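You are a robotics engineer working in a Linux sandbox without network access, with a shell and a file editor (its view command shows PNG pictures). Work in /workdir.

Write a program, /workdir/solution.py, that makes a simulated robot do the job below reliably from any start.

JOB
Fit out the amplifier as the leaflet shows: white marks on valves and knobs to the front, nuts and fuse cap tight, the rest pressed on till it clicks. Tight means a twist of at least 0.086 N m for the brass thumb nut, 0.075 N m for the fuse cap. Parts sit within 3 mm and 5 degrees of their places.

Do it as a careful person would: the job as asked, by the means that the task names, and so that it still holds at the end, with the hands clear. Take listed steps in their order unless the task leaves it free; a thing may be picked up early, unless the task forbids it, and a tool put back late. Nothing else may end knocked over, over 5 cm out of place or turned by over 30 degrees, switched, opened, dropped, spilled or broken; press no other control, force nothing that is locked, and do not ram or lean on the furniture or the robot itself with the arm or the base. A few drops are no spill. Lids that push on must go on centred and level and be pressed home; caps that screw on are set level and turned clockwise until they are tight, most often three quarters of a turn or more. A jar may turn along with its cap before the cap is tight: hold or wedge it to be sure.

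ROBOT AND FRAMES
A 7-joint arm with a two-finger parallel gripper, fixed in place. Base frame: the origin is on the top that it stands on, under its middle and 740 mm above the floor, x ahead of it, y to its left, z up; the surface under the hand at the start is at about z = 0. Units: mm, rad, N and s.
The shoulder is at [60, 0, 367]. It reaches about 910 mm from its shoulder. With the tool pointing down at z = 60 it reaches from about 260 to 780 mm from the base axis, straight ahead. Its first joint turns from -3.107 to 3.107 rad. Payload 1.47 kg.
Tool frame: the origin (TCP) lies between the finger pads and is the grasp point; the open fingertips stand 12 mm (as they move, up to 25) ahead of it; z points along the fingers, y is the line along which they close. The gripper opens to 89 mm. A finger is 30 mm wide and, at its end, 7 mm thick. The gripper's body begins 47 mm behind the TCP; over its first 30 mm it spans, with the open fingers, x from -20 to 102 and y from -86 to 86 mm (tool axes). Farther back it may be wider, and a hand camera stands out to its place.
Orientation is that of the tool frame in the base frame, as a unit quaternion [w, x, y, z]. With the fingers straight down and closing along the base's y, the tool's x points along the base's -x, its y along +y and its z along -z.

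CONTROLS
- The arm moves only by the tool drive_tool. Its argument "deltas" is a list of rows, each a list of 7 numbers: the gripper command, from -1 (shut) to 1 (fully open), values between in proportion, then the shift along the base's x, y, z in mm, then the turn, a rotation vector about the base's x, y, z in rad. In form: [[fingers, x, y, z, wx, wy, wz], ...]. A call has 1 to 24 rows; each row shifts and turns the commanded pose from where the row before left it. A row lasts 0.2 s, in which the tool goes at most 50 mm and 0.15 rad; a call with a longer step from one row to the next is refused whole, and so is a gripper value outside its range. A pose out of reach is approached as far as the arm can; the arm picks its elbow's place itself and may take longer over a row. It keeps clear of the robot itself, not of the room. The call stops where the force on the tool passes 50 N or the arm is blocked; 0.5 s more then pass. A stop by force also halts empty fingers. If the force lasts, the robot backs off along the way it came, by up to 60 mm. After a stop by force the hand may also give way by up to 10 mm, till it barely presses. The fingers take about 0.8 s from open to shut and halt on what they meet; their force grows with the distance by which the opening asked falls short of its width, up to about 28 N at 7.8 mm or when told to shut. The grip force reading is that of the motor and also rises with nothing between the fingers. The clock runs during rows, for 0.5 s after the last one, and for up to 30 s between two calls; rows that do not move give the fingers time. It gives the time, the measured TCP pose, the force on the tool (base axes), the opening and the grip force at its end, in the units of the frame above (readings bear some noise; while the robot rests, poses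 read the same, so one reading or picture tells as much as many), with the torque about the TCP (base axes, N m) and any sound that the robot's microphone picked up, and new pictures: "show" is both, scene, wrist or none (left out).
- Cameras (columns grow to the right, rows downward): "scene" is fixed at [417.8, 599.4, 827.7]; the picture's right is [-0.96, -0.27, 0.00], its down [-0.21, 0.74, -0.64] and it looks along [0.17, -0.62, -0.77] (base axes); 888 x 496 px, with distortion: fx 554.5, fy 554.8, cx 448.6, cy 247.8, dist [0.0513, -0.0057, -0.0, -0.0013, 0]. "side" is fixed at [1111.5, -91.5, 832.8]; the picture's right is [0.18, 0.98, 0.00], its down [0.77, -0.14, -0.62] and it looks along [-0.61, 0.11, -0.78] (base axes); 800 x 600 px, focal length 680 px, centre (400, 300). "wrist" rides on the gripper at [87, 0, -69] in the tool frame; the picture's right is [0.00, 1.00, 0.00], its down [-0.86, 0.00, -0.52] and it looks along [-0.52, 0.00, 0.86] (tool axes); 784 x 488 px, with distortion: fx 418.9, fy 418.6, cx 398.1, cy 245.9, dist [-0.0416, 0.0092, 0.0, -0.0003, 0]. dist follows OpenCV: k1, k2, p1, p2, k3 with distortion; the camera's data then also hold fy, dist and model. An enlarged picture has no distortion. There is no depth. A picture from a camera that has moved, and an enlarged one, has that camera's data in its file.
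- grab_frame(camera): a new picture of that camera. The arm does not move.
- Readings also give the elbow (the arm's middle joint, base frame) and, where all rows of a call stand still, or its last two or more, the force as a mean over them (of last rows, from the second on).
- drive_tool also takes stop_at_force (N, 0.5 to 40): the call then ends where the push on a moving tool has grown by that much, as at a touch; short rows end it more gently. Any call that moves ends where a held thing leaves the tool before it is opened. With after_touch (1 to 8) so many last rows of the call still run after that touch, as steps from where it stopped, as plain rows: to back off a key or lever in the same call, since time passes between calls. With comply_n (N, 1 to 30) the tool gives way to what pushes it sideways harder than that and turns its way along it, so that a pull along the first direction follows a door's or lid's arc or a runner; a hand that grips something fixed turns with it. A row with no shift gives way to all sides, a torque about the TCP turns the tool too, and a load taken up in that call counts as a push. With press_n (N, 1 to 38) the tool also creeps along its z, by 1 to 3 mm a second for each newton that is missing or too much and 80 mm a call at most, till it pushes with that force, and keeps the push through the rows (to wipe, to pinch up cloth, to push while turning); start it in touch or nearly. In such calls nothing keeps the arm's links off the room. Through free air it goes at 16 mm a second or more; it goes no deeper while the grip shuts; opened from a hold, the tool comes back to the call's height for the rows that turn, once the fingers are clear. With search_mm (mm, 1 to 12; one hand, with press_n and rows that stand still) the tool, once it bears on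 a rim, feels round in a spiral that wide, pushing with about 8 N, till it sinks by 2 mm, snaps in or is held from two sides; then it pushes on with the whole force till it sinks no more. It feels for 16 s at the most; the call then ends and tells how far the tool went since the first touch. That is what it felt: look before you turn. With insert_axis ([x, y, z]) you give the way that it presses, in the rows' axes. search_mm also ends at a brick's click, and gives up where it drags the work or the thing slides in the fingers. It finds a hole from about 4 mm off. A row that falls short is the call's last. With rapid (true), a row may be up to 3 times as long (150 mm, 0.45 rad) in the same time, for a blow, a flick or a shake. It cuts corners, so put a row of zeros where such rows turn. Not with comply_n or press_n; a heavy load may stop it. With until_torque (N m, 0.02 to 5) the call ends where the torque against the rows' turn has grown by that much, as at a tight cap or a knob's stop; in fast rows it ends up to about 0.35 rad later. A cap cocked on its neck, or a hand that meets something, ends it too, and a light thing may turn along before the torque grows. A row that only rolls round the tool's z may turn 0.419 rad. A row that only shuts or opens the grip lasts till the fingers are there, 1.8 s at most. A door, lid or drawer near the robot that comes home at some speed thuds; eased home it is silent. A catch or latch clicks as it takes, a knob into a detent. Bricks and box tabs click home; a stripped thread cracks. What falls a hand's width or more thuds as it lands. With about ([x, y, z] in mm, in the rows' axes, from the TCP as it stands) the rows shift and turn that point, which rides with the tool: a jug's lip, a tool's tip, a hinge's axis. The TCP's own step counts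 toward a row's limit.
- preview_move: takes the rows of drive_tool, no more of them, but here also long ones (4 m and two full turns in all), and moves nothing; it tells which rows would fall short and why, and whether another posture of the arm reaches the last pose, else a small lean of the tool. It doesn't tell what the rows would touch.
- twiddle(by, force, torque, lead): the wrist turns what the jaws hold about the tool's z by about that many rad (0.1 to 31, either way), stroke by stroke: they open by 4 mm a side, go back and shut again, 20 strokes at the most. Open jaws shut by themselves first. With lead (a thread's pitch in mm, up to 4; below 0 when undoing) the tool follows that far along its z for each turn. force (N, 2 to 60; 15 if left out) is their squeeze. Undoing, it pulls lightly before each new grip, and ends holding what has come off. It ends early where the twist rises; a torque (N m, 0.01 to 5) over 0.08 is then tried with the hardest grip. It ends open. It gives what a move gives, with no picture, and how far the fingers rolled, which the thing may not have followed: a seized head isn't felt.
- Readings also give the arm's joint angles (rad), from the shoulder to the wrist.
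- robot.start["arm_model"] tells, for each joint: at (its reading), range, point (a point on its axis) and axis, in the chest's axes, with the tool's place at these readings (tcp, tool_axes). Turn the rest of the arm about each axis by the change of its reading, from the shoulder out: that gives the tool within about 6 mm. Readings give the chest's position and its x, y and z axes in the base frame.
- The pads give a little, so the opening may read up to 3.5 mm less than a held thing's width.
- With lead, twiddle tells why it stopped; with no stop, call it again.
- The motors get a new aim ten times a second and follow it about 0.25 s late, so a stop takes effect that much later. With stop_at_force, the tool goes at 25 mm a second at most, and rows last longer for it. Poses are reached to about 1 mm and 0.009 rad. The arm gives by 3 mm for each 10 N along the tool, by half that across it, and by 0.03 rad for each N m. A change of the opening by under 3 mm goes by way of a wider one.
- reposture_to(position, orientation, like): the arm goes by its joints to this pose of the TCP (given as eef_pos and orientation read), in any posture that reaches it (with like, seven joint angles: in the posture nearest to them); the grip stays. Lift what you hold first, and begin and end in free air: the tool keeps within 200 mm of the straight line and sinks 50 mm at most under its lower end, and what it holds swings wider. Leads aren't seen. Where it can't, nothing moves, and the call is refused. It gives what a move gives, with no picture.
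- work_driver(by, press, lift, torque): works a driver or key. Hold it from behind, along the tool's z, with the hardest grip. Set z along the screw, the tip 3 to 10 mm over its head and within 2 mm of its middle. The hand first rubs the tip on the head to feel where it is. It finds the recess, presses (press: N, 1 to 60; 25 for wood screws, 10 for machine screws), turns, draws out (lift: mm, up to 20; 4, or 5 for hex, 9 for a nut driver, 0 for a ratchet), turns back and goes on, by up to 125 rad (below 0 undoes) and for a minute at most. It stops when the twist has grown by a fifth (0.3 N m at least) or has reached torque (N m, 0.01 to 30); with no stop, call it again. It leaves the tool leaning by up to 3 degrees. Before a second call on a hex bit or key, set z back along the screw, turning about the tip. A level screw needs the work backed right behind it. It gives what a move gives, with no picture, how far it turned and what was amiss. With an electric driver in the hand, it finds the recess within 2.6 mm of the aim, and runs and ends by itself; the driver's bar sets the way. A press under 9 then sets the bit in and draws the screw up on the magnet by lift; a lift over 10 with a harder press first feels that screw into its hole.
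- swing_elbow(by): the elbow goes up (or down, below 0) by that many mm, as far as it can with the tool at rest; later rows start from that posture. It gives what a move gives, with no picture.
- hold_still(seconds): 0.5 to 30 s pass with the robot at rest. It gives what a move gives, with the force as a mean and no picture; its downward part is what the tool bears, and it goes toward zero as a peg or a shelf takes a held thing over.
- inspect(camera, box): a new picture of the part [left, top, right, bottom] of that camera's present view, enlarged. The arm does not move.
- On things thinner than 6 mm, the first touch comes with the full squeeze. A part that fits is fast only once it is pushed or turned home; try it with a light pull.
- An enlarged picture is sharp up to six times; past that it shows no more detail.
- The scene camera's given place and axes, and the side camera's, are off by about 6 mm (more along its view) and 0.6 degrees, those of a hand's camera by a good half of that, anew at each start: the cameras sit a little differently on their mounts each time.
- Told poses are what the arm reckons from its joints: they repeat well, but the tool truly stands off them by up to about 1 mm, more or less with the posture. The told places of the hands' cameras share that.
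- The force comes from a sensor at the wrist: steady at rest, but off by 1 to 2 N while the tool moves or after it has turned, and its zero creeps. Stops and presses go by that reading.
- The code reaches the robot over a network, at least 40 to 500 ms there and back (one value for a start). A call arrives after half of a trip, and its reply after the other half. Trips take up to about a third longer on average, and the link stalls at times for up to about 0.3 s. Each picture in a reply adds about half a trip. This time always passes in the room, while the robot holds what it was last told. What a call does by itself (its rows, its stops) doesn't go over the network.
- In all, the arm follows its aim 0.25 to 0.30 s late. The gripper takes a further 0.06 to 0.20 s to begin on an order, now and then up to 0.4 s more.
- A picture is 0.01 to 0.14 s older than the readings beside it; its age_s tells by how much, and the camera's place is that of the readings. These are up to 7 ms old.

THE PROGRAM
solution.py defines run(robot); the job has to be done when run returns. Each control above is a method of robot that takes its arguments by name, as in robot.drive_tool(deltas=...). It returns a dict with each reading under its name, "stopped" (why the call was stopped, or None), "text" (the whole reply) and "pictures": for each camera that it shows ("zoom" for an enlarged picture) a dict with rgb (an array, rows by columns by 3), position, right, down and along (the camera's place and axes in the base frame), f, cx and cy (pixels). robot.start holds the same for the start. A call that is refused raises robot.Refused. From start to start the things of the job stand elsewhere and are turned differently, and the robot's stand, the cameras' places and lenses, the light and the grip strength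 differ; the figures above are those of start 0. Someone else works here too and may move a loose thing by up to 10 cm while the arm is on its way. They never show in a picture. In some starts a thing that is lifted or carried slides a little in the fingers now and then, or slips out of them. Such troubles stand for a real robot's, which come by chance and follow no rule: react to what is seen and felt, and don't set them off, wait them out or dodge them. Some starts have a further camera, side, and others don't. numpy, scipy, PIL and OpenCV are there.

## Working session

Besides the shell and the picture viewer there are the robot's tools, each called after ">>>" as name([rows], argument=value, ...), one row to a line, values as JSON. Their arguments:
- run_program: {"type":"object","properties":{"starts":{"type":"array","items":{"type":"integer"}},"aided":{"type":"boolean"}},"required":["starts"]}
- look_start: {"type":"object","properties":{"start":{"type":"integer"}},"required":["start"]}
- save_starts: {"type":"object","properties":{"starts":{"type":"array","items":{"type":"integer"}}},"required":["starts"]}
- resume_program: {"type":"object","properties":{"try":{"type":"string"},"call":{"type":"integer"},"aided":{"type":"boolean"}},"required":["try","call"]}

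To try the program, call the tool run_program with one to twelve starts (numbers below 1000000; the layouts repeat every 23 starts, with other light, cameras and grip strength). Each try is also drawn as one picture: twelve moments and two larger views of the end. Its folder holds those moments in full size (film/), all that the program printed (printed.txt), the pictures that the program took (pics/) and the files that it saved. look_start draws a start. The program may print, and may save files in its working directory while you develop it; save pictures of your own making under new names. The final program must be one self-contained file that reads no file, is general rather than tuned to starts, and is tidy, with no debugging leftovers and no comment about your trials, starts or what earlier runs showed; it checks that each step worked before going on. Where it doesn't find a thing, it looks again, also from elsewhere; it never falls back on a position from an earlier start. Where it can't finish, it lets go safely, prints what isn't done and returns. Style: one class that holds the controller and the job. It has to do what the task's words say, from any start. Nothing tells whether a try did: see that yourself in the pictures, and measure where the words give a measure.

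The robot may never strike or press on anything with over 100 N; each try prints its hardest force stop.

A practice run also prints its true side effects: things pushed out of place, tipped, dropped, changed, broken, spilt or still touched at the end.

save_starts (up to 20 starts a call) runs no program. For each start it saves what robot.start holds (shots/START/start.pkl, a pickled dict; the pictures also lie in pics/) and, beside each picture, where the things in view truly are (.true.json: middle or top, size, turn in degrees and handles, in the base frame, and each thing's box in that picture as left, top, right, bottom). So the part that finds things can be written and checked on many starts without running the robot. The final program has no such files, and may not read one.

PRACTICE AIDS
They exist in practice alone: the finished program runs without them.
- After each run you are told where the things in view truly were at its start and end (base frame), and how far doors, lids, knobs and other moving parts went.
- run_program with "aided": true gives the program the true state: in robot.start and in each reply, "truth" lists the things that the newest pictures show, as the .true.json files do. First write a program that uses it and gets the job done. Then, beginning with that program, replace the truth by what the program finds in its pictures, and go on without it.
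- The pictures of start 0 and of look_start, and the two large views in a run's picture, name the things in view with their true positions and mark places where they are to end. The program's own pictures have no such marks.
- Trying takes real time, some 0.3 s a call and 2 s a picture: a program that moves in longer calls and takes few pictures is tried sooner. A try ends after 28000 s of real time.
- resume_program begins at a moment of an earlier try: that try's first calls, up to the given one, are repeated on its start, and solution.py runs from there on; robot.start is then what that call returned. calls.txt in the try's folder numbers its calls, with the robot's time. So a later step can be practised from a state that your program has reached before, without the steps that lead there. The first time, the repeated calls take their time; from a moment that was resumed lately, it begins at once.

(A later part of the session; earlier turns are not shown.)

```bash
cd /workdir && sed -n 520,1000p main.py
```

```text
def upright(part):
    return part.turn.apply(UP)[2] > 0.99


def bulk(part):
    """A part as a row of obstacles."""
    kind, axis = part.kind, part.turn.apply(UP)
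    half, along = kind.half, part.turn.apply([1, 0, 0])
    if abs(axis[2]) < 0.99:
        half, along = max(kind.half) + np.array([np.hypot(*axis[:2]) * kind.height / 2, 0]), axis
    top = part.origin[2] + part.turn.apply(hull_points(kind))[:, 2].max()
    return (*middle_of(part)[:2], *half, kind.radius, top, np.arctan2(along[1], along[0]))


def sides_of(part):
    """The yaws and widths with which level fingers can close on a part, however it lies."""
    if part.kind is COVER:
        return [(np.arctan2(x, -y) + turn, width) for (x, y, z), width
                in zip(part.turn.as_matrix().T, (70, 54)) for turn in (0, np.pi) if abs(z) < 0.25]
    x, y, z = part.turn.apply(UP)
    turns = np.arange(0, 6.28, np.pi / 12 if abs(z) > 0.99 else np.pi)
    return [(np.arctan2(y, x) + turn, part.kind.width) for turn in turns]


def holds(kind, width, tilt):
    """Costs and offsets at which the pads hold a part that has this tilt in the tool frame."""
    axis, tip = tilt.apply(UP), fingertip(width) * UP
    grid = np.array(list(product(np.arange(kind.span[0] - 14, kind.span[1] + 14, 3), range(-24, 25))))
    offsets = tip - grid @ [axis, np.cross(axis, [0, 1, 0])]
    heights = np.arange(*kind.span, 0.5)
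    x, _, z = (offsets[:, None] + np.outer(heights, axis) - tip).T
    inside = np.minimum(15 - np.abs(x), np.minimum(-z, z + 25))
    covered, depth = (inside > 0).sum(axis=0), inside.max(axis=0)
    centre = heights @ (inside > 0) / np.maximum(covered, 1)
    cost = 40 / np.maximum(depth, 0.1) + 300 / (covered + 1) + 0.3 * np.abs(centre - kind.height / 2)
    sound = (covered > 6) & (offsets[:, 2] + tilt.apply(hull_points(kind))[:, 2].min() > -37)
    return cost[sound], offsets[sound]


class Fitter:
    """The robot's controller and the job."""

    def __init__(self, robot):
        self.robot = robot
        self.reading = robot.start
        self.aim = self.pose()
        self.opening = FULL_OPENING
        self.sounds = []
        self.camera_error = np.zeros(6)
        self.mount = None
        self.origin, self.frame = None, None
        self.loose, self.fitted, self.cups = [], [], []
        self.held = None

    # Moving

    def pose(self):
        w, x, y, z = self.reading["orientation"]
        return np.array(self.reading["eef_pos"], float), Rot.from_quat([x, y, z, w])

    def note(self, reading):
        self.reading = reading
        for line in reading["text"].splitlines():
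            if line.startswith("heard"):
                self.sounds.append(line)

    def drive(self, steps, **options):
        """Runs steps of a shift and a turn each; False if they were stopped."""
        grip = float(np.clip(2 * self.opening / FULL_OPENING - 1, -1, 1))
        rows = [[grip, *map(float, step)] for step in steps]
        for first in range(0, len(rows), 24):
            self.note(self.robot.drive_tool(deltas=rows[first:first + 24], show="none", **options))
            if self.reading["stopped"]:
                break
        if self.held and "left the tool" in self.reading["text"]:
            self.note(self.robot.drive_tool(deltas=[[grip, *STILL]] * 4, show="none"))
            self.reading["stopped"] = True
        if self.held and self.reading["opening"] < 2:
            name, self.held = self.held.kind.name, None
            self.aim = self.pose()
            raise RuntimeError(f"the {name} slipped out of the fingers")
        return not self.reading["stopped"]

    def grip(self, opening):
        self.opening = opening
        self.drive([STILL])

    @staticmethod
    def path(start, goal, stride):
        """Poses from start to goal that turn the wrist the way that it can go."""
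        yaw = (wrap(bearing(goal[0]) - bearing(start[0]))
               + wrist_angle(*goal) - wrist_angle(*start))
        rest = (spin(-yaw) * goal[1] * start[1].inv()).as_rotvec()
        count = int(np.ceil(max(np.linalg.norm(goal[0] - start[0]) / stride,
                                (abs(yaw) + np.linalg.norm(rest)) / 0.145, 1)))
        return [(start[0] + share * (goal[0] - start[0]),
                 spin(share * yaw) * Rot.from_rotvec(share * rest) * start[1])
                for share in np.linspace(0, 1, count + 1)]

    def follow(self, poses, **options):
        """Goes from the present aim through these poses; False if the tool did not get there."""
        steps = [[*(b[0] - a[0]), *(b[1] * a[1].inv()).as_rotvec()]
                 for a, b in zip([self.aim] + poses, poses)]
        free = self.drive(steps, **options)
        self.aim, goal = self.pose(), poses[-1]
        if not free or np.linalg.norm(self.aim[0] - goal[0]) > 3:
            return False
        self.aim = (self.aim[0] + goal[0]) / 2, Rot.concatenate([self.aim[1], goal[1]]).mean()
        return True

    def move(self, point, turn=None, stride=30.0, **options):
        goal = np.array(point, float), self.aim[1] if turn is None else turn
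        return self.follow(self.path(self.aim, goal, stride)[1:], **options)

    def rise(self, height, stride=30.0):
        return self.move(self.aim[0] + height * UP, stride=stride)

    def safe_heights(self, poses):
        """Heights at which the hand and its load pass over everything along these poses."""
        hand = hand_points(round(max(self.reading["opening"], self.opening)))
        obstacles, heights = self.obstacles(), []
        for point, turn in poses:
            body = point + turn.apply(hand)
            if self.held:
                load = self.held.offset + self.held.tilt.apply(hull_points(self.held.kind))
                body = np.vstack([body, point + turn.apply(load) - 8 * UP])
            beside, above = self.gaps(body, obstacles)
            heights.append(point[2] + max(0, 15 - above[beside < 22].min()))
        heights = np.minimum(np.maximum.accumulate(heights),
                             np.maximum.accumulate(heights[::-1])[::-1])
        index = np.arange(len(poses))
        return (heights - 25 * np.abs(index[:, None] - index)).max(axis=1)

    def travel(self, point, turn):
        """Goes to a pose, over whatever stands in the way."""
        self.lift_elbow()
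        route = self.path(self.aim, (point, turn), 30)
        for _ in range(2):
            route = [(within_reach(np.r_[at[:2], height], facing), facing)
                     for (at, facing), height in zip(route, self.safe_heights(route))]
        crossing = [pose for leg in zip(route, route[1:]) for pose in self.path(*leg, 45)[1:]]
        arrived = ((np.linalg.norm(route[0][0] - self.aim[0]) < 1 or self.move(*route[0]))
                   and self.follow(crossing)
                   and (np.linalg.norm(route[-1][0] - point) < 1 or self.move(point, turn, 20)))
        if not arrived:
            raise RuntimeError("the arm was held up on its way")

    def lift_elbow(self):
        """Brings the elbow back on top if it has drifted to one side."""
        across = level(bearing(SHOULDER + wrist_place(*self.pose())) + np.pi / 2)
        if abs((self.reading["elbow"] - SHOULDER) @ across) > 80:
            self.note(self.robot.swing_elbow(by=200))
            self.aim = self.pose()

    def align(self, point, turn, lever=np.zeros(3)):
        """Corrects a pose until the point at lever on the tool stands true to it."""
        for _ in range(5):
            at, facing = self.pose()
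            miss = point + turn.apply(lever) - at - facing.apply(lever)
            twist = (turn * facing.inv()).as_rotvec()
            if np.linalg.norm(miss[:2]) < 0.4 and abs(miss[2]) < 0.8 and np.linalg.norm(twist) < 0.012:
                break
            self.move(point, turn, 4)

    def raise_elbow(self, point, turn):
        x, y, z, w = turn.as_quat()
        like = np.array(ELBOW_UP) + [bearing(point), 0, 0, 0, 0, 0, -wrist_angle(point, turn)]
        self.note(self.robot.reposture_to(position=list(map(float, point)), like=like.tolist(),
                                          orientation=[float(w), float(x), float(y), float(z)]))
        self.aim = self.pose()

    # Looking

    def view_of(self, picture):
        """A picture with its camera, put right by what is known of the camera's mount."""
        left, _, right = np.linalg.svd([picture["right"], picture["down"], picture["along"]])
        view = Record(rgb=picture["rgb"], f=picture["f"], told=(picture["position"], left @ right),
                      centre=np.array([picture["cx"], picture["cy"]]))
        view.light = cv2.GaussianBlur((view.rgb.astype("f4") / 255) ** 2.2, (0, 0), 1.0)
        view.smooth = 255 * view.light ** (1 / 2.2)
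        return self.remount(view, self.camera_error)

    @staticmethod
    def remount(view, error):
        position, axes = view.told
        view.position = position + error[:3] @ axes
        view.axes = Rot.from_rotvec(error[3:]).as_matrix() @ axes
        return view

    def read_mount(self):
        """Notes where the wrist camera sits on the tool, and its lens."""
        view = self.view_of(self.robot.grab_frame(camera="wrist")["pictures"]["wrist"])
        point, turn = self.pose()
        self.mount = Record(position=turn.inv().apply(view.position - point), f=view.f,
                            axes=turn.inv().apply(view.axes), centre=view.centre,
                            size=np.array(view.rgb.shape[1::-1]))

    def vantage(self, target, yaw, lean, distance):
        """The tool's pose that has target in the middle of the wrist picture."""
        turn = downward(yaw, lean)
        return target - turn.apply(self.mount.position + distance * self.mount.axes[2]), turn

    def look(self, points):
        """An enlarged wrist picture of the region round these points."""
        point, turn = self.pose()
        pixels = project(self.mount, turn.inv().apply(np.array(points) - point))
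        low, high = pixels.min(axis=0) - 8, pixels.max(axis=0) + 8
        half = min(0.5, max(*((high - low) / self.mount.size / 2), 1 / 12)) * self.mount.size
        middle = np.clip((low + high) / 2, half, self.mount.size - half)
        box = [int(round(edge)) for edge in (*(middle - half), *(middle + half))]
        return self.view_of(self.robot.inspect(camera="wrist", box=box)["pictures"]["zoom"])

    # The chassis

    def on_chassis(self, *points):
        return self.origin + self.frame.apply(np.squeeze(points))

    def front(self):
        return self.frame.as_rotvec()[2] - np.pi / 2

    def likely_spots(self):
        """Where the fixed cameras show something large on a green mat, then the bench at large."""
        for name, picture in self.robot.start["pictures"].items():
            green = is_green(cv2.blur(picture["rgb"], (3, 3))).astype(np.uint8)
            count, labels, stats, _ = cv2.connectedComponentsWithStats(green)
            if name == "wrist" or count < 2:
                continue
            areas = stats[1:, cv2.CC_STAT_AREA]
            mat = np.isin(labels, 1 + np.flatnonzero(areas > areas.max() / 6)).astype(np.uint8)
            hull = cv2.fillConvexPoly(0 * mat, cv2.convexHull(cv2.findNonZero(mat)), 1)
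            middle = cv2.minMaxLoc(cv2.distanceTransform(hull & ~mat, cv2.DIST_L2, 5))[3]
            yield on_plane(self.view_of(picture), np.array(middle), PLATE_HEIGHT)
        for radius, angle in product((450, 650), (0, -0.5, 0.5, -1.0, 1.0)):
            yield radius * level(np.float64(angle))

    def spot_sockets(self, view, spot):
        """Sets the chassis frame from the row of four sockets, if the picture shows it."""
        match, points = socket_matches(view, spot, 0.0, 220, 0.5, np.radians([0, 11, 22, 34]))
        peaks = points[(match > 0.6) & (match == cv2.dilate(match, np.ones((41, 41))))]
        for left, right in product(peaks, peaks):
            length = np.linalg.norm(right - left)
            if abs(length / np.ptp(SOCKET_X) - 1) > 0.1:
                continue
            middle, frame = (left + right) / 2, spin(np.arctan2(*(right - left)[1::-1]))
            row = middle + np.outer(SOCKET_X, right - left) / np.ptp(SOCKET_X)
            ahead, behind = (np.mean(sample(view.smooth, project(view, middle + frame.apply(
                list(product((-12, 0, 12), (y - 5, y + 5), [0]))))[None])) for y in (-45, 62))
            if behind < ahead and np.linalg.norm(row[:, None] - peaks, axis=2).min(axis=1).max() < 4:
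                self.origin, self.frame = middle - SOCKET_TOP * UP, frame
                return True
        return False

    def find_chassis(self):
        point, _ = self.pose()
        self.move(within_reach(np.r_[point[:2], max(point[2], 350)], self.aim[1]))
        for spot in self.likely_spots():
            spot[2] = MAT_THICKNESS + PLATE_HEIGHT + SOCKET_TOP
            yaw = bearing(spot)
            point, turn = self.vantage(spot - 50 * level(yaw), yaw, 0.25, 370)
            point = within_reach(point, turn)
            try:
                self.raise_elbow(point, turn)
            except self.robot.Refused:
                self.move(point, turn)
            if self.spot_sockets(self.look(spot + 150 * level(np.arange(8) * np.pi / 4)), spot):
                return
        raise RuntimeError("the amplifier was not found")

    def sight_sockets(self, view):
        """(view, place in the row, pixel) for each socket that the picture shows."""
        for x in SOCKET_X:
            match, points = socket_matches(view, self.on_chassis([x, 0, SOCKET_TOP]),
                                           self.front(), 27, 0.25)
            if match.max() > 0.72:
                peak = np.maximum(match - 0.9 * match.max(), 0)
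                yield view, x, project(view, np.tensordot(peak, points, 2) / peak.sum())

    def adjust(self, sightings):
        """Solves for the chassis frame and the camera's mount; returns each sighting's misfit."""
        def misses(values):
            row = spin(values[9]) * self.frame
            gaps = [on_plane(self.remount(view, values[:6]), pixel, values[8] + SOCKET_TOP)
                    - values[6:9] - row.apply([x, 0, 0]) for view, x, pixel in sightings]
            return np.r_[np.array(gaps)[:, :2].ravel(), values[:3] * 0.05, values[3:6] * 30]

        fit = least_squares(misses, np.r_[self.camera_error, self.origin, 0], x_scale="jac",
                            loss="soft_l1", f_scale=0.3)
        self.camera_error, self.origin = fit.x[:6], fit.x[6:9]
        self.frame = spin(fit.x[9]) * self.frame
        return np.linalg.norm(fit.fun[:-6].reshape(-1, 2), axis=1)

    def calibrate(self):
        """Looks at the sockets from several sides."""
        sightings = []
        row = [[x, y, SOCKET_TOP] for x in (-108, 108) for y in (-18, 18)]
        stations = [(0, -2.4, 0.1), (0, -1.6, 0.45), (-60, -0.8, 0.1), (-105, 0, 0),
                    (0, 0, 0.5), (105, 0, 0), (0, 0, -0.1), (-30, 1.3, 0.2)]
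        for x, yaw, lean in stations:
            pose = self.vantage(self.on_chassis([x, 0, SOCKET_TOP]), self.front() + yaw, lean,
                                205 + 40 * lean)
            if reachable(*pose):
                self.travel(*pose)
                sightings += self.sight_sockets(self.look(self.on_chassis(*row)))
        if len(sightings) >= 10:
            sightings = [each for each, miss in zip(sightings, self.adjust(sightings)) if miss < 1]
        if len(sightings) < 10 or self.adjust(sightings).mean() > 0.8:
            raise RuntimeError("the amplifier could not be measured")

    # The loose parts

    def viewpoints(self, target, distance):
        """Poses that look down on target, the steepest first, each from a new place."""
        eyes = []
        for lean, aside in product((PLUMB_LEAN, 0.4, 0.25, 0.1, -0.05), (0, -100, 100)):
            spot = target + aside * level(bearing(target) + np.pi / 2)
            yaw = bearing(spot)
            point, turn = self.vantage(spot - 55 * level(yaw), yaw, lean, distance)
            eye = point + turn.apply(self.mount.position)
            if reachable(point, turn) and all(np.linalg.norm(eye - other) > 80 for other in eyes):
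                eyes.append(eye)
                yield point, turn

    def circle_round(self, target):
        """Goes to places close over target, each on another side of it."""
        eyes, obstacles = [], self.obstacles()
        for aside, lean, distance in product((0, 2.1, -2.1, 1.2, -1.2, 2.6, -2.6), (0.1, 0.4),
                                             (180, 220, 260)):
            pose = self.vantage(target, bearing(target) + aside, lean, distance)
            ray = pose[1].apply(self.mount.axes[2])
            if (reachable(*pose) and all(np.linalg.norm(ray - other) > 0.4 for other in eyes)
                    and self.clearance(pose, FULL_OPENING, obstacles) > 60):
                eyes.append(ray)
                self.opening = FULL_OPENING
                self.travel(*pose)
                yield

    def side_of(self, point):
        return np.sign((point - self.origin) @ self.frame.apply([1, 0, 0]))

    def scan(self, side, first):
        """What seems to stand on this side of the chassis, seen from three viewpoints."""
        middle = self.on_chassis([side * 260, -10, -PLATE_HEIGHT])
        corners = middle + self.frame.apply(list(product((-200, 200), (-170, 170), [0])))
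        views = []
        self.opening = FULL_OPENING
        for pose in (list(self.viewpoints(middle, 380)) * 3)[first:first + 3]:
            self.travel(*pose)
            views.append(self.look(corners))
        digests = [digest(view, middle) for view in views]
        steps = np.arange(-520, 521, TILE)
        tiles = np.array(list(product(steps, steps, [-PLATE_HEIGHT])))
        x, y, _ = self.frame.inv().apply(tiles).T
        beside = (side * x > -TILE / 2) & (side * x < 470) & (np.abs(y + 15) < 200)
        tiles = self.origin + tiles[beside & ((np.abs(x) > 115) | (np.abs(y - 8) > 80))]
        return [part for kind in LEAFLET if self.count(kind, self.fitted) < len(kind.seats)
                for part in spot_parts(kind, views, digests, tiles, self.frame)]

    @staticmethod
    def count(kind, parts):
        return sum(part.kind is kind for part in parts)

    def survey(self, sides):
        """Finds the parts that are still loose; looks from elsewhere while any is missing."""
        found = [part for part in self.loose if self.side_of(part.origin) not in sides]
        for first in (0, 3, 6):
            for side in sides:
                found += self.scan(side, first)
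            self.loose = []
            for part in sorted(found, key=lambda part: -part.score):
                free = all(np.linalg.norm(part.origin - other.origin) > footprint(part.kind)
                           + footprint(other.kind) - 2 for other in self.loose)
                wanted = self.count(part.kind, self.loose + self.fitted) < len(part.kind.seats)
                if free and wanted and part.score > LIKELY:
                    self.loose.append(part)
            if len(self.loose + self.fitted) == sum(len(kind.seats) for kind in LEAFLET):
                return
            sides = (1, -1)

    def look_at(self, kind, origin, turn, margin=8, upto=np.inf):
        """An enlarged picture of a part, up to this height on it."""
        points = np.minimum(hull_points(kind), [np.inf, np.inf, upto])
        return self.look(origin + turn.apply(points + margin * unit(points - points.mean(axis=0))))

    def sight(self, part):
        """Puts a loose part's place right from close by; False if it is not there."""
        kind, shape = part.kind, standing(part.kind)
        view = self.look_at(kind, part.origin, part.turn, 14)
        digested = digest(view, part.origin)
        shifts = np.array(list(product(range(-5, 6), range(-5, 6), [0])))
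        scores = edge_match(shape, digested, part.origin, part.turn, shifts)
        origin, turn, _ = fit_pose(shape, [view], part.origin + shifts[scores.argmax()], part.turn,
                                   [1.5, 1.5, 0, 0, 0, 0.05 * (kind is COVER)])
        if edge_match(shape, digested, origin, turn)[0] < 0.45:
            return False
        part.origin, part.turn = origin, turn
        if kind.mark:
            angle, plain = find_mark(kind, view, origin, turn)
            part.mark_seen = plain > PLAIN_MARK
            part.turn = turn * spin(angle * part.mark_seen)
        return True

    def floor(self, points):
        """These points, brought down onto whatever is known to be under them."""
        obstacles = self.obstacles()
        beside, _ = self.gaps(points, obstacles)
        return np.c_[points[:, :2], np.where(beside <= 0, obstacles[:, 5], -np.inf).max(axis=1)]

    def resting_places(self, kind, point):
        """Where the lowest point of a part may be that has been seen near this point."""
        steps = np.arange(-1, 1.01, 0.1) * (12 + kind.height / 5)
        floor = self.floor(point + np.array(list(product(steps, steps, [0]))))
        spots = np.vstack([floor + rise * UP for rise in range(-12, 19, 6)])
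        return spots[spots[:, 2] > min(floor[:, 2].min(), self.origin[2]) - 1]

    # Planning

    def obstacles(self, *without):
        """Rows of x, y, half length, half width, corner radius, top and yaw, in the base frame."""
        yaw = self.frame.as_rotvec()[2]
        rows = [(*self.on_chassis([x, y, 0])[:2], *size, self.origin[2] + top, yaw)
                for x, y, *size, top in FIXTURES]
        rows += [(*origin[:2], 0, 0, cup.radius, origin[2] + cup.top, 0) for origin, cup in self.cups]
        return np.array(rows + [bulk(part) for part in self.loose + self.fitted
                                if not any(part is other for other in without)])

    @staticmethod
    def gaps(points, obstacles):
        """How far each point is beside, and how far above, each obstacle."""
        x, y, length, width, radius, top, yaw = obstacles.T
        dx, dy, cos, sin = points[:, :1] - x, points[:, 1:2] - y, np.cos(yaw), np.sin(yaw)
        beside = np.hypot(np.maximum(np.abs(dx * cos + dy * sin) - length, 0),
                          np.maximum(np.abs(dy * cos - dx * sin) - width, 0)) - radius
        return beside, points[:, 2:] - top

    def clearance(self, pose, opening, obstacles):
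        """The room round the hand; heights are known better, so they count threefold."""
        beside, above = self.gaps(pose[0] + pose[1].apply(hand_points(round(opening))), obstacles)
        return np.maximum(beside, 3 * above).min()

    def hindrance(self, pose, opening, obstacles):
        """What speaks against working at this pose and rising from it."""
        raised = pose[0] + 100 * UP, pose[1]
        if not (reachable(*pose) and reachable(*raised)):
            return np.inf
        room = self.clearance(pose, opening, obstacles)
        return (1000 * (room < 3) + 4 * max(0, 12 - room) + 0.1 * max(0, 30 - room)
                + 0.3 * max(0, 25 - min(spare_reach(*pose), spare_reach(*raised))))

    @staticmethod
    def grasp_pose(kind, origin, yaw, lean, width):
        """The tool's pose with the part's axis between the pads."""
        turn = downward(yaw, lean)
        across = np.clip(-20 * np.sin(lean), -9, 9)
        height = max(kind.tips, 3.2 + (16 - abs(across)) * abs(np.sin(lean)))
        return origin + height * UP - turn.apply([across, 0, fingertip(width)]), turn

    @staticmethod
    def in_hand(pose, origin, turn):
        """A part's offset and tilt in the frame of the tool at this pose."""
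        return pose[1].inv().apply(origin - pose[0]), pose[1].inv() * turn

    @staticmethod
    def bringing(offset, tilt, origin, turn):
        """The tool's pose that brings a part, held like this, to origin and turn."""
        facing = turn * tilt.inv()
        return origin - facing.apply(offset), facing

    def best_seating(self, kind, offset, tilt, width, seat, obstacles):
        """The cost of the best way to set a part, held like this, on its seat, and its turn there."""
        options = []
        liked = self.stroke_range(kind, seat)[1] if kind.thread else self.front()
        for angle in np.arange(0, 6.28, 7 if kind.mark else np.pi if kind is COVER else np.pi / 18):
            turn = self.frame * spin(angle)
            pose = self.bringing(offset, tilt, seat, turn)
            cost = (100 if kind.thread else 1) * abs(wrap(heading(pose[1]) - liked))
            options.append((cost + self.hindrance(pose, width + 8, obstacles), turn))
        return min(options, key=lambda option: option[0])

    def best_grasp(self, part, seat):
        """The way to take the part that suits both where it stands and its seat."""
```

```bash
cd /workdir && sed -n 1000,1461p main.py
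```

```text
        """The way to take the part that suits both where it stands and its seat."""
        kind, obstacles = part.kind, self.obstacles(part)
        facing = part.turn.as_rotvec()[2] - np.pi / 2
        if kind is COVER:
            sides = [(facing + i * np.pi / 2, 54 if i % 2 else 70, 5 * (i % 2)) for i in range(4)]
        elif kind.mark:
            span = 0.9 if kind.cup else np.pi
            sides = [(facing + turn, kind.width, 8 * abs(turn))
                     for turn in np.arange(-span, span + 0.01, 0.15)]
        else:
            sides = [(self.front() + turn, kind.width, abs(turn))
                     for turn in np.radians(np.arange(-180, 180, 10))]
        ways = []
        for (yaw, width, cost), lean in product(sides, LEANS):
            pose = self.grasp_pose(kind, part.origin, yaw, lean, width)
            opening = min(FULL_OPENING, max(width, 2 * kind.radius) + 12)
            cost += (300 if kind.thread else 90) * abs(lean) + self.hindrance(pose, opening, obstacles)
            ways.append(Record(pose=pose, yaw=yaw, lean=lean, width=width, opening=opening, cost=cost))
        ways.sort(key=lambda way: way.cost)
        best, seatings = None, {}
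        for way in ways:
            if way.cost > 1000 or best and way.cost > best.cost:
                break
            key = way.lean, way.yaw if kind.mark or kind is COVER else None
            if key not in seatings:
                hold = self.in_hand(way.pose, part.origin, part.turn)
                seatings[key] = self.best_seating(kind, *hold, way.width, seat, obstacles)[0]
            way.cost += seatings[key]
            if way.cost < (best.cost if best else 1000):
                best = way
        if not best:
            raise RuntimeError(f"there is no room to take the {kind.name}")
        return best

    def free_spots(self, obstacles):
        """Places on the mat that have the most room, each with what speaks against it."""
        spots = self.on_chassis(*product(range(-350, 351, 14), range(-110, 97, 14), [-PLATE_HEIGHT]))
        spots = spots[np.abs(np.linalg.norm(spots[:, :2], axis=1) - 530) < 220]
        beside, above = self.gaps(spots, obstacles)
        room = np.where(above < -1, beside + 0.3 * above, 80).min(axis=1)
        for _ in range(6):
            yield 0.5 * (80 - room.max()), spots[room.argmax()]
            room[np.linalg.norm(spots - spots[room.argmax()], axis=1) < 45] = -100

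    def empty_cups(self, kind, obstacles):
        return [(0, origin) for origin, cup in self.cups if cup == kind.cup
                and self.gaps(origin[None], obstacles[obstacles[:, 5] > origin[2] + cup.top + 1])[0].min() > 3]

    def best_setting(self, kind, way, obstacles):
        """Where to set down a part that is taken in this way: the cost, its origin and its turn."""
        spots = self.free_spots(obstacles) if way.lying or not kind.cup else self.empty_cups(kind, obstacles)
        best = np.inf, None, None
        for (cost, spot), yaw in product(spots, np.arange(0, 6.28, np.pi / 12)):
            facing = downward(yaw, way.last_lean)
            turn = facing * way.tilt
            hull = turn.apply(hull_points(kind))
            origin = spot - np.r_[turn.apply(UP)[:2] * kind.height / 2, hull[:, 2].min()]
            pose = origin + way.drop * UP - facing.apply(way.offset), facing
            if cost < best[0]:
                cost += self.hindrance(pose, way.opening, obstacles)
            if cost < best[0] and not (kind.cup and not way.lying):
                beside, above = self.gaps(origin + hull, obstacles)
                cost += 1000 * (beside[above < -1].min() < 8)
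            if cost < best[0] and way.lying:
                top = np.arctan2(*turn.apply(UP)[1::-1])
                cost += min(self.hindrance((spot + 28 * UP, downward(*stance)), way.opening, obstacles)
                            for stance in ((top, 1.05), (top + np.pi, -0.52))) / 4
            best = min(best, (cost, origin, turn), key=lambda option: option[0])
        return best

    def ways_to_lift(self, part, obstacles):
        """Ways to take a part, however it lies, so that it can be set down upright or lying."""
        kind = part.kind
        lowest = part.turn.apply(hull_points(kind))[:, 2].min()
        for (yaw, width), lean, pitch in product(sides_of(part), WIDE_LEANS, (0, np.pi / 2, -np.pi / 2)):
            turn = downward(yaw, lean)
            tilt = turn.inv() * part.turn
            x, _, z = tilt.apply(UP)
            last_lean = wrap(pitch + np.arctan2(x, -z))
            if not WIDE_LEANS[0] - 0.01 < last_lean < WIDE_LEANS[-1] + 0.01:
                continue
            costs, offsets = holds(kind, width, tilt)
            tips = [[x, 0, fingertip(width)] for x in (-16, 16)]
            first, last = (np.min([facing.apply(tip - offsets)[:, 2] for tip in tips], axis=0)
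                           for facing in (turn, downward(0, last_lean)))
            last -= (downward(0, last_lean) * tilt).apply(hull_points(kind))[:, 2].min()
            cup = kind.cup.top if kind.cup and not pitch else 0
            drops = np.maximum(0, cup + 1.5 - last)
            costs += 6 * drops + 30 * (abs(lean) + abs(last_lean)) + 400 * bool(pitch)
            sound = np.flatnonzero((first > lowest + 1) & (drops < (cup - 4 if cup else 12)))
            sound = sound[costs[sound].argsort()]
            cells = np.round(turn.apply(offsets[sound]) / [9, 9, 3])
            for i in sound[np.unique(cells, axis=0, return_index=True)[1]]:
                yield Record(pose=(part.origin - turn.apply(offsets[i]), turn), offset=offsets[i],
                             tilt=tilt, width=width, opening=min(FULL_OPENING, max(width, 2 * kind.radius) + 10),
                             last_lean=last_lean, lying=bool(pitch), drop=drops[i], cost=costs[i])

    def best_move(self, part, *without):
        """The best way to bring a part to a free place, or None."""
        obstacles = self.obstacles(part, *without)
        best, settings = None, {}
        for way in sorted(self.ways_to_lift(part, obstacles), key=lambda way: way.cost):
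            bound = best.cost if best else 1000
            if way.cost > bound:
                break
            way.cost += self.hindrance(way.pose, way.opening, obstacles)
            if way.cost > bound or self.clearance(way.pose, way.width, obstacles) < 2:
                continue
            key = round(way.last_lean, 2), way.lying, way.width
            if settings.get(key, 0) + way.cost < bound:
                settings[key], way.origin, way.turn = self.best_setting(part.kind, way, obstacles)
                way.cost += settings[key]
                best = way if way.cost < bound else best
        return best

    # Taking

    def approach(self, part, seat):
        """Brings the open fingers over a loose part; returns the grasp, or None if it has gone."""
        for _ in range(6):
            way = self.best_grasp(part, seat)
            planned = part.turn
            self.opening = way.opening
            self.travel(way.pose[0] + part.kind.lift * UP, way.pose[1])
            if not self.sight(part):
                return None
            turned = (part.turn * planned.inv()).as_rotvec()[2]
            if not part.kind.mark or part.mark_seen and abs(turned) < 0.2:
                way.pose = self.grasp_pose(part.kind, part.origin, way.yaw + turned, way.lean, way.width)
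                return way
            if not part.mark_seen:
                part.turn = spin(2.0) * part.turn
        raise RuntimeError(f"the mark on the {part.kind.name} was not found")

    def close_on(self, part, origin, turn, width):
        """Shuts the fingers on a part of this width, which stands at origin and turn."""
        self.grip(0)
        if abs(self.reading["opening"] - width) > 3:
            raise RuntimeError(f"the fingers did not close on the {part.kind.name}")
        part.width = self.reading["opening"]
        part.offset, part.tilt = self.in_hand(self.pose(), origin, turn)
        part.offset[1] = 0
        self.loose = [other for other in self.loose if other is not part]
        self.held = part

    def take(self, kind, seat):
        """Picks up the loose part of this kind that stands nearest to the seat."""
        parts = [part for part in self.loose if part.kind is kind]
        if not parts:
            raise RuntimeError(f"no {kind.name} was found")
        part = min(parts, key=lambda part: np.linalg.norm(part.origin - seat))
        way = self.approach(part, seat)
        if not way:
            raise RuntimeError(f"the {kind.name} is no longer where it was")
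        self.move(np.r_[way.pose[0][:2], self.aim[0][2]], way.pose[1])
        if not self.move(*way.pose, 5, stop_at_force=4):
            raise RuntimeError(f"the fingers met something on the way down to the {kind.name}")
        if not self.sight(part):
            raise RuntimeError(f"the {kind.name} is no longer where it was")
        self.align(*self.grasp_pose(kind, part.origin, heading(way.pose[1]), way.lean, way.width))
        self.close_on(part, part.origin, part.turn, way.width - 1)
        self.cups += [(part.origin, kind.cup)] if kind.cup else []
        self.rise(25, 5)
        if self.measure_hold():
            raise RuntimeError(f"the {kind.name} slid in the fingers")

    def measure_hold(self):
        """Finds from a picture how the held part sits in the fingers; True if it has slid."""
        part, kind = self.held, self.held.kind
        point, facing = pose = self.pose()
        origin, turn = point + facing.apply(part.offset), facing * part.tilt
        closing = facing.apply([0, 1, 0])
        axes = np.array([np.cross(closing, UP), closing, UP])
        view = self.look_at(kind, origin - 5 * UP, turn, 14, upto=45 if kind.mark else np.inf)
        digested, twist = digest(view, origin), 0.005 * (kind is COVER)
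        shifts = np.array(list(product(range(-2, 3), [0], range(-26, 9)))) @ axes
        pads = point + facing.apply([0, 0, fingertip(part.width) - 8])
        starts = []
        for angle in np.arange(-0.24, 0.25, 0.06):
            swing = Rot.from_rotvec(angle * closing)
            start = pads + swing.apply(origin - pads), swing * turn
            scores = edge_match(kind, digested, *start, shifts)
            starts.append((scores.max() - 0.2 * abs(angle), start[0] + shifts[scores.argmax()], start[1]))
        far = max((fit_pose(kind, [view], *start[1:], [0.7, 0.4, 3, 0.004, 0.03, twist], axes)
                   for start in sorted(starts, key=lambda start: -start[0])[:3]), key=lambda fit: fit[2])
        near = fit_pose(kind, [view], origin, turn, [1, 0.4, 0.3, 0.004, 0.02, twist], axes)
        slid = far[2] > near[2] + 0.15 and np.linalg.norm(far[0] - origin) > 2.5
        origin, turn, share = far if slid else near
        if kind.mark:
            angle, plain = find_mark(kind, view, origin, turn)
            turn = turn * spin(angle * (plain > PLAIN_MARK))
        part.offset, part.tilt = self.in_hand(pose, origin, turn)
        self.debug = near[2], far[2], *(axes @ (far[0] - near[0]))
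        return slid

    # Fitting

    def foot(self):
        """Where the held part's origin is now."""
        point, facing = self.pose()
        return point + facing.apply(self.held.offset)

    def hover(self, seat, turn):
        """Carries the held part to just over a seat."""
        part = self.held
        beside, above = self.gaps(seat + turn.apply(hull_points(part.kind)[:17]), self.obstacles())
        over = seat + (5 - above[beside < 1].min()) * UP
        if np.linalg.norm((self.foot() - seat)[:2]) > 8:
            self.travel(*self.bringing(part.offset, part.tilt, over + 18 * UP, turn))
            self.measure_hold()
            self.move(*self.bringing(part.offset, part.tilt, over, turn), 5, stop_at_force=4)
            self.measure_hold()

    def gap(self, seat):
        return self.foot()[2] - seat[2]

    def lower(self, seat, turn, force):
        """Lowers the held part onto its seat until it meets this force."""
        pose = self.bringing(self.held.offset, self.held.tilt, seat - (3 + 0.3 * force) * UP, turn)
        self.move(*pose, 1.5, stop_at_force=force)

    def insert(self, seat, turn, mouth):
        """Brings the held part's foot into a seat whose mouth is this high."""
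        part = self.held
        inside = mouth - (2 if part.kind.thread else 4)
        pose = self.bringing(part.offset, part.tilt, seat + (mouth + 3) * UP, turn)
        if self.gap(seat) > mouth + 8:
            self.align(np.r_[pose[0][:2], self.aim[0][2]], pose[1], part.offset)
            self.move(*pose, 5, stop_at_force=4)
        if mouth + 1 < self.gap(seat) < mouth + 8:
            self.align(*pose, part.offset)
            self.lower(seat, turn, 4)
        if self.gap(seat) > inside:
            self.measure_hold()
            self.lower(seat, turn, 9)
        if inside < self.gap(seat) < mouth + 4:
            self.drive([STILL] * 2, press_n=10, search_mm=4, insert_axis=[0, 0, -1])
            self.relax()
        if self.gap(seat) > inside:
            raise RuntimeError(f"the {part.kind.name} does not go into its seat")

    def relax(self):
        """Gives way to whatever pushes the hand sideways."""
        force, moment = (np.hypot(*self.reading[name][:2]) for name in ("force", "moment"))
        if force > 2.5 or moment > 0.25:
            self.drive([STILL] * 2, comply_n=1)
        self.aim = self.pose()

    def clicked(self, since):
        """Whether a catch has taken since then, and has not let go again."""
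        sounds = re.findall("snap|pop", " ".join(self.sounds[since:]))
        return sounds[-1:] == ["snap"]

    def press_home(self, seat, since):
        """Pushes the held part down until it clicks or, if it has no catch, rests on its seat."""
        kind = self.held.kind
        for force in (8, 16, 24, 30, None):
            if self.clicked(since) if kind.catch else self.gap(seat) < 1.5:
                return
            if not force:
                raise RuntimeError(f"the {kind.name} does not go home")
            depth = max(self.gap(seat), 0) + 3 + 0.3 * force
            self.move(self.aim[0] - depth * UP, stride=1.5, stop_at_force=force)

    def mark_error(self, kind, seat, turn):
        """By how much the mark of the part under the hand is off the front."""
        if kind.cup:
            self.move(*self.grasp_pose(kind, seat + kind.lift * UP, self.front(), 0, kind.width))
        view = self.look_at(kind, seat, turn, 4, upto=45)
        origin, turn, _ = fit_pose(kind, [view], seat, turn, [0.7, 0.7, 0.3, 0, 0, 0])
        angle, plain = find_mark(kind, view, origin, turn)
        self.debug = np.degrees(angle), plain
        return angle if plain > PLAIN_MARK else 0.0

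    def press_on(self, seat, turn, since):
        """Presses the held part home and lets go, again while it is not fast or its mark is off."""
        part, kind = self.held, self.held.kind
        for _ in range(5):
            self.press_home(seat, since)
            self.release()
            hold = self.pose()
            self.rise(kind.lift, 8)
            error = self.mark_error(kind, seat, turn) if kind.mark else 0.0
            if abs(error) < MARK_PLAY and (self.clicked(since) or not kind.catch):
                return
            self.move(hold[0] + kind.lift * UP, hold[1])
            self.move(*hold, 5, stop_at_force=4)
            self.close_on(part, seat, turn * spin(error), part.width)
            since = len(self.sounds)
            if abs(error) >= MARK_PLAY:
                self.rise(5, 1)
                self.measure_hold()
                self.align(*self.bringing(part.offset, part.tilt, self.foot(), turn), part.offset)
        raise RuntimeError(f"the {kind.name} does not stay as it should")

    def release(self):
        part, self.held = self.held, None
        self.relax()
        self.grip(min(FULL_OPENING, part.width + 8))

    def stroke_range(self, kind, seat):
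        """The widest span of yaws through which the hand can turn a part on its seat."""
        obstacles, spans = self.obstacles(), [[]]
        for yaw in bearing(seat) + np.arange(-2.6, 2.61, 0.05):
            pose = self.grasp_pose(kind, seat, yaw, 0, kind.width)
            if self.clearance(pose, kind.width + 6, obstacles) > 4:
                spans[-1].append(yaw)
            else:
                spans.append([])
        span = max(spans, key=len)
        if len(span) < 8:
            raise RuntimeError(f"there is no room to turn the {kind.name}")
        return span[0], span[-1]

    def yaw(self):
        point, turn = self.pose()
        return bearing(point) + wrist_angle(point, turn)

    def roll(self, angle, step=0.4, **options):
        """Turns the upright tool about its own axis; False if that was stopped."""
        count = int(np.ceil(abs(angle) / step + 1e-9))
        free = self.drive([[0, 0, 0, 0, 0, angle / count]] * count, **options)
        self.aim = self.pose()
        return free

    def tighten(self, thread, width, last):
        """Turns on in small steps with the hardest grip; returns the highest twist.

        The sensor's zero shifts as the wrist turns, so it is read with open fingers at both ends.
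        """
        twists = [self.reading["moment"][2]]
        self.grip(0)
        while (len(twists) < 14 and self.yaw() > last
               and np.mean(twists[-2:]) < twists[0] + thread.aim + 0.01):
            self.roll(-0.045)
            twists.append(self.reading["moment"][2])
        self.grip(width + 7)
        twists -= np.linspace(twists[0], self.reading["moment"][2], len(twists))
        return np.convolve(twists, [0.5, 0.5]).max()

    def test_thread(self, thread, width, last):
        """Turns on over a whole rib of the knurl, and further while it bears; True once tight."""
        twists = []
        while self.yaw() > last + 0.15 and (len(twists) < 2 or max(twists[-2:]) > 0.05):
            twists.append(self.tighten(thread, width, last))
            if twists[-1] >= thread.aim or sum(twist > 1.25 * thread.tight for twist in twists) > 1:
                return True
        return False

    def screw_on(self, seat):
        """Turns the held part down its thread, stroke by stroke, until it is tight."""
        kind, thread, width = self.held.kind, self.held.kind.thread, self.held.width
        last, first = self.stroke_range(kind, seat)
        left, lead = self.gap(seat), thread.pitch / (2 * np.pi)
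        if self.pose()[1].apply(UP)[2] < -0.998 and last + 0.1 < self.yaw() < first + 0.3:
            left -= lead * (self.yaw() - last)
            self.roll(last - self.yaw(), 0.25, press_n=3, until_torque=0.2)
        self.held = None
        for stroke in range(int((left + 5) / lead / (first - last))):
            self.grip(width + 7)
            self.roll(first - self.yaw())
            pose = self.grasp_pose(kind, seat + max(0, left) * UP, first, 0, kind.width)
            self.move(*pose)
            self.align(*pose)
            if left < 0.7 and self.test_thread(thread, width, last):
                return
            self.grip(width - 3)
            if abs(self.reading["opening"] - width) > 2:
                raise RuntimeError(f"the {kind.name} is not on its thread")
            self.roll(last - self.yaw(), until_torque=0.2, **({} if stroke else {"press_n": 3}))
            left -= lead * (first - self.yaw())
        raise RuntimeError(f"the {kind.name} does not get tight")

    def seems_seated(self, kind, seat, turn):
        heights = np.arange(-3, 16)
        digested = digest(self.look_at(kind, seat, turn), seat, 3 if kind is FUSE else 1.5)
        scores = edge_match(kind, digested, seat, turn, np.outer(heights, UP))
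        self.debug = scores.max(), heights[scores.argmax()]
        return scores.max() > 0.35 and heights[scores.argmax()] <= 3

    def check_seat(self, kind, seat, turn):
        """Counts the part as fitted if it is seen at its place, from here or from elsewhere."""
        self.fitted.append(Record(kind=kind, origin=seat, turn=self.frame))
        if not (self.seems_seated(kind, seat, turn)
                or any(self.seems_seated(kind, seat, turn) for _ in self.circle_round(seat))):
            self.fitted.pop()
            raise RuntimeError(f"the {kind.name} does not sit at its place")

    def fit(self, kind, seat):
        if not self.held:
            self.take(kind, seat)
        part, since = self.held, len(self.sounds)
        cost, turn = self.best_seating(kind, part.offset, part.tilt, part.width, seat, self.obstacles())
        if cost > 1000:
            raise RuntimeError(f"there is no room to set the {kind.name} down")
        self.hover(seat, turn)
        self.insert(seat, turn, kind.entry - kind.rest)
        if kind.thread:
            self.screw_on(seat)
            self.rise(kind.lift, 8)
        else:
            self.press_on(seat, turn, since)
        self.check_seat(kind, seat, turn)

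    def put_back(self):
        """Sets the held part down where it was taken from."""
        part, cup = self.held, self.held.kind.cup
        if np.linalg.norm((self.foot() - part.origin)[:2]) > 8:
            self.move(self.aim[0] + 25 * UP, stride=5, stop_at_force=20)
            self.measure_hold()
        self.hover(part.origin, part.turn)
        if cup:
            self.insert(part.origin, part.turn, cup.top)
        self.lower(part.origin, part.turn, 3)
        self.release()
        self.loose.append(part)

    def recover(self):
        """Frees the hand and looks again."""
        if self.held:
            self.put_back()
            return
        self.grip(min(FULL_OPENING, max(self.opening, self.reading["opening"] + 8)))
        self.rise(60, 10)
        self.survey((self.side_of(self.aim[0]),))

    def carry_out(self, kind, seat):
        """Fits one part, with a new start after each trouble."""
        for attempt in range(7):
            try:
                if attempt:
                    self.recover()
                return self.fit(kind, seat)
            except RuntimeError as trouble:
                print(f"Trouble: {trouble}.")
        raise RuntimeError(f"the {kind.name} could not be fitted")

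    def withdraw(self):
        """Sets down whatever is still held, and takes the hand clear."""
        if self.held:
            self.move(self.aim[0] - 250 * UP, stride=5, stop_at_force=3)
        self.held = None
        self.grip(min(FULL_OPENING, self.reading["opening"] + 8))
        self.rise(max(30, 280 - self.aim[0][2]), 15)

    def run(self):
        steps = [(kind, [x, y, kind.rest]) for kind in LEAFLET for x, y in kind.seats]
        try:
            self.read_mount()
            self.find_chassis()
            self.calibrate()
            self.survey((1, -1))
            for kind, place in steps:
                self.carry_out(kind, self.on_chassis(place))
        except (RuntimeError, self.robot.Refused) as trouble:
            print(f"Stopped: {trouble}.")
            print("Not done:", ", ".join(kind.name for kind, _ in steps[len(self.fitted):]))
        self.withdraw()


def run(robot):
    Fitter(robot).run()
```

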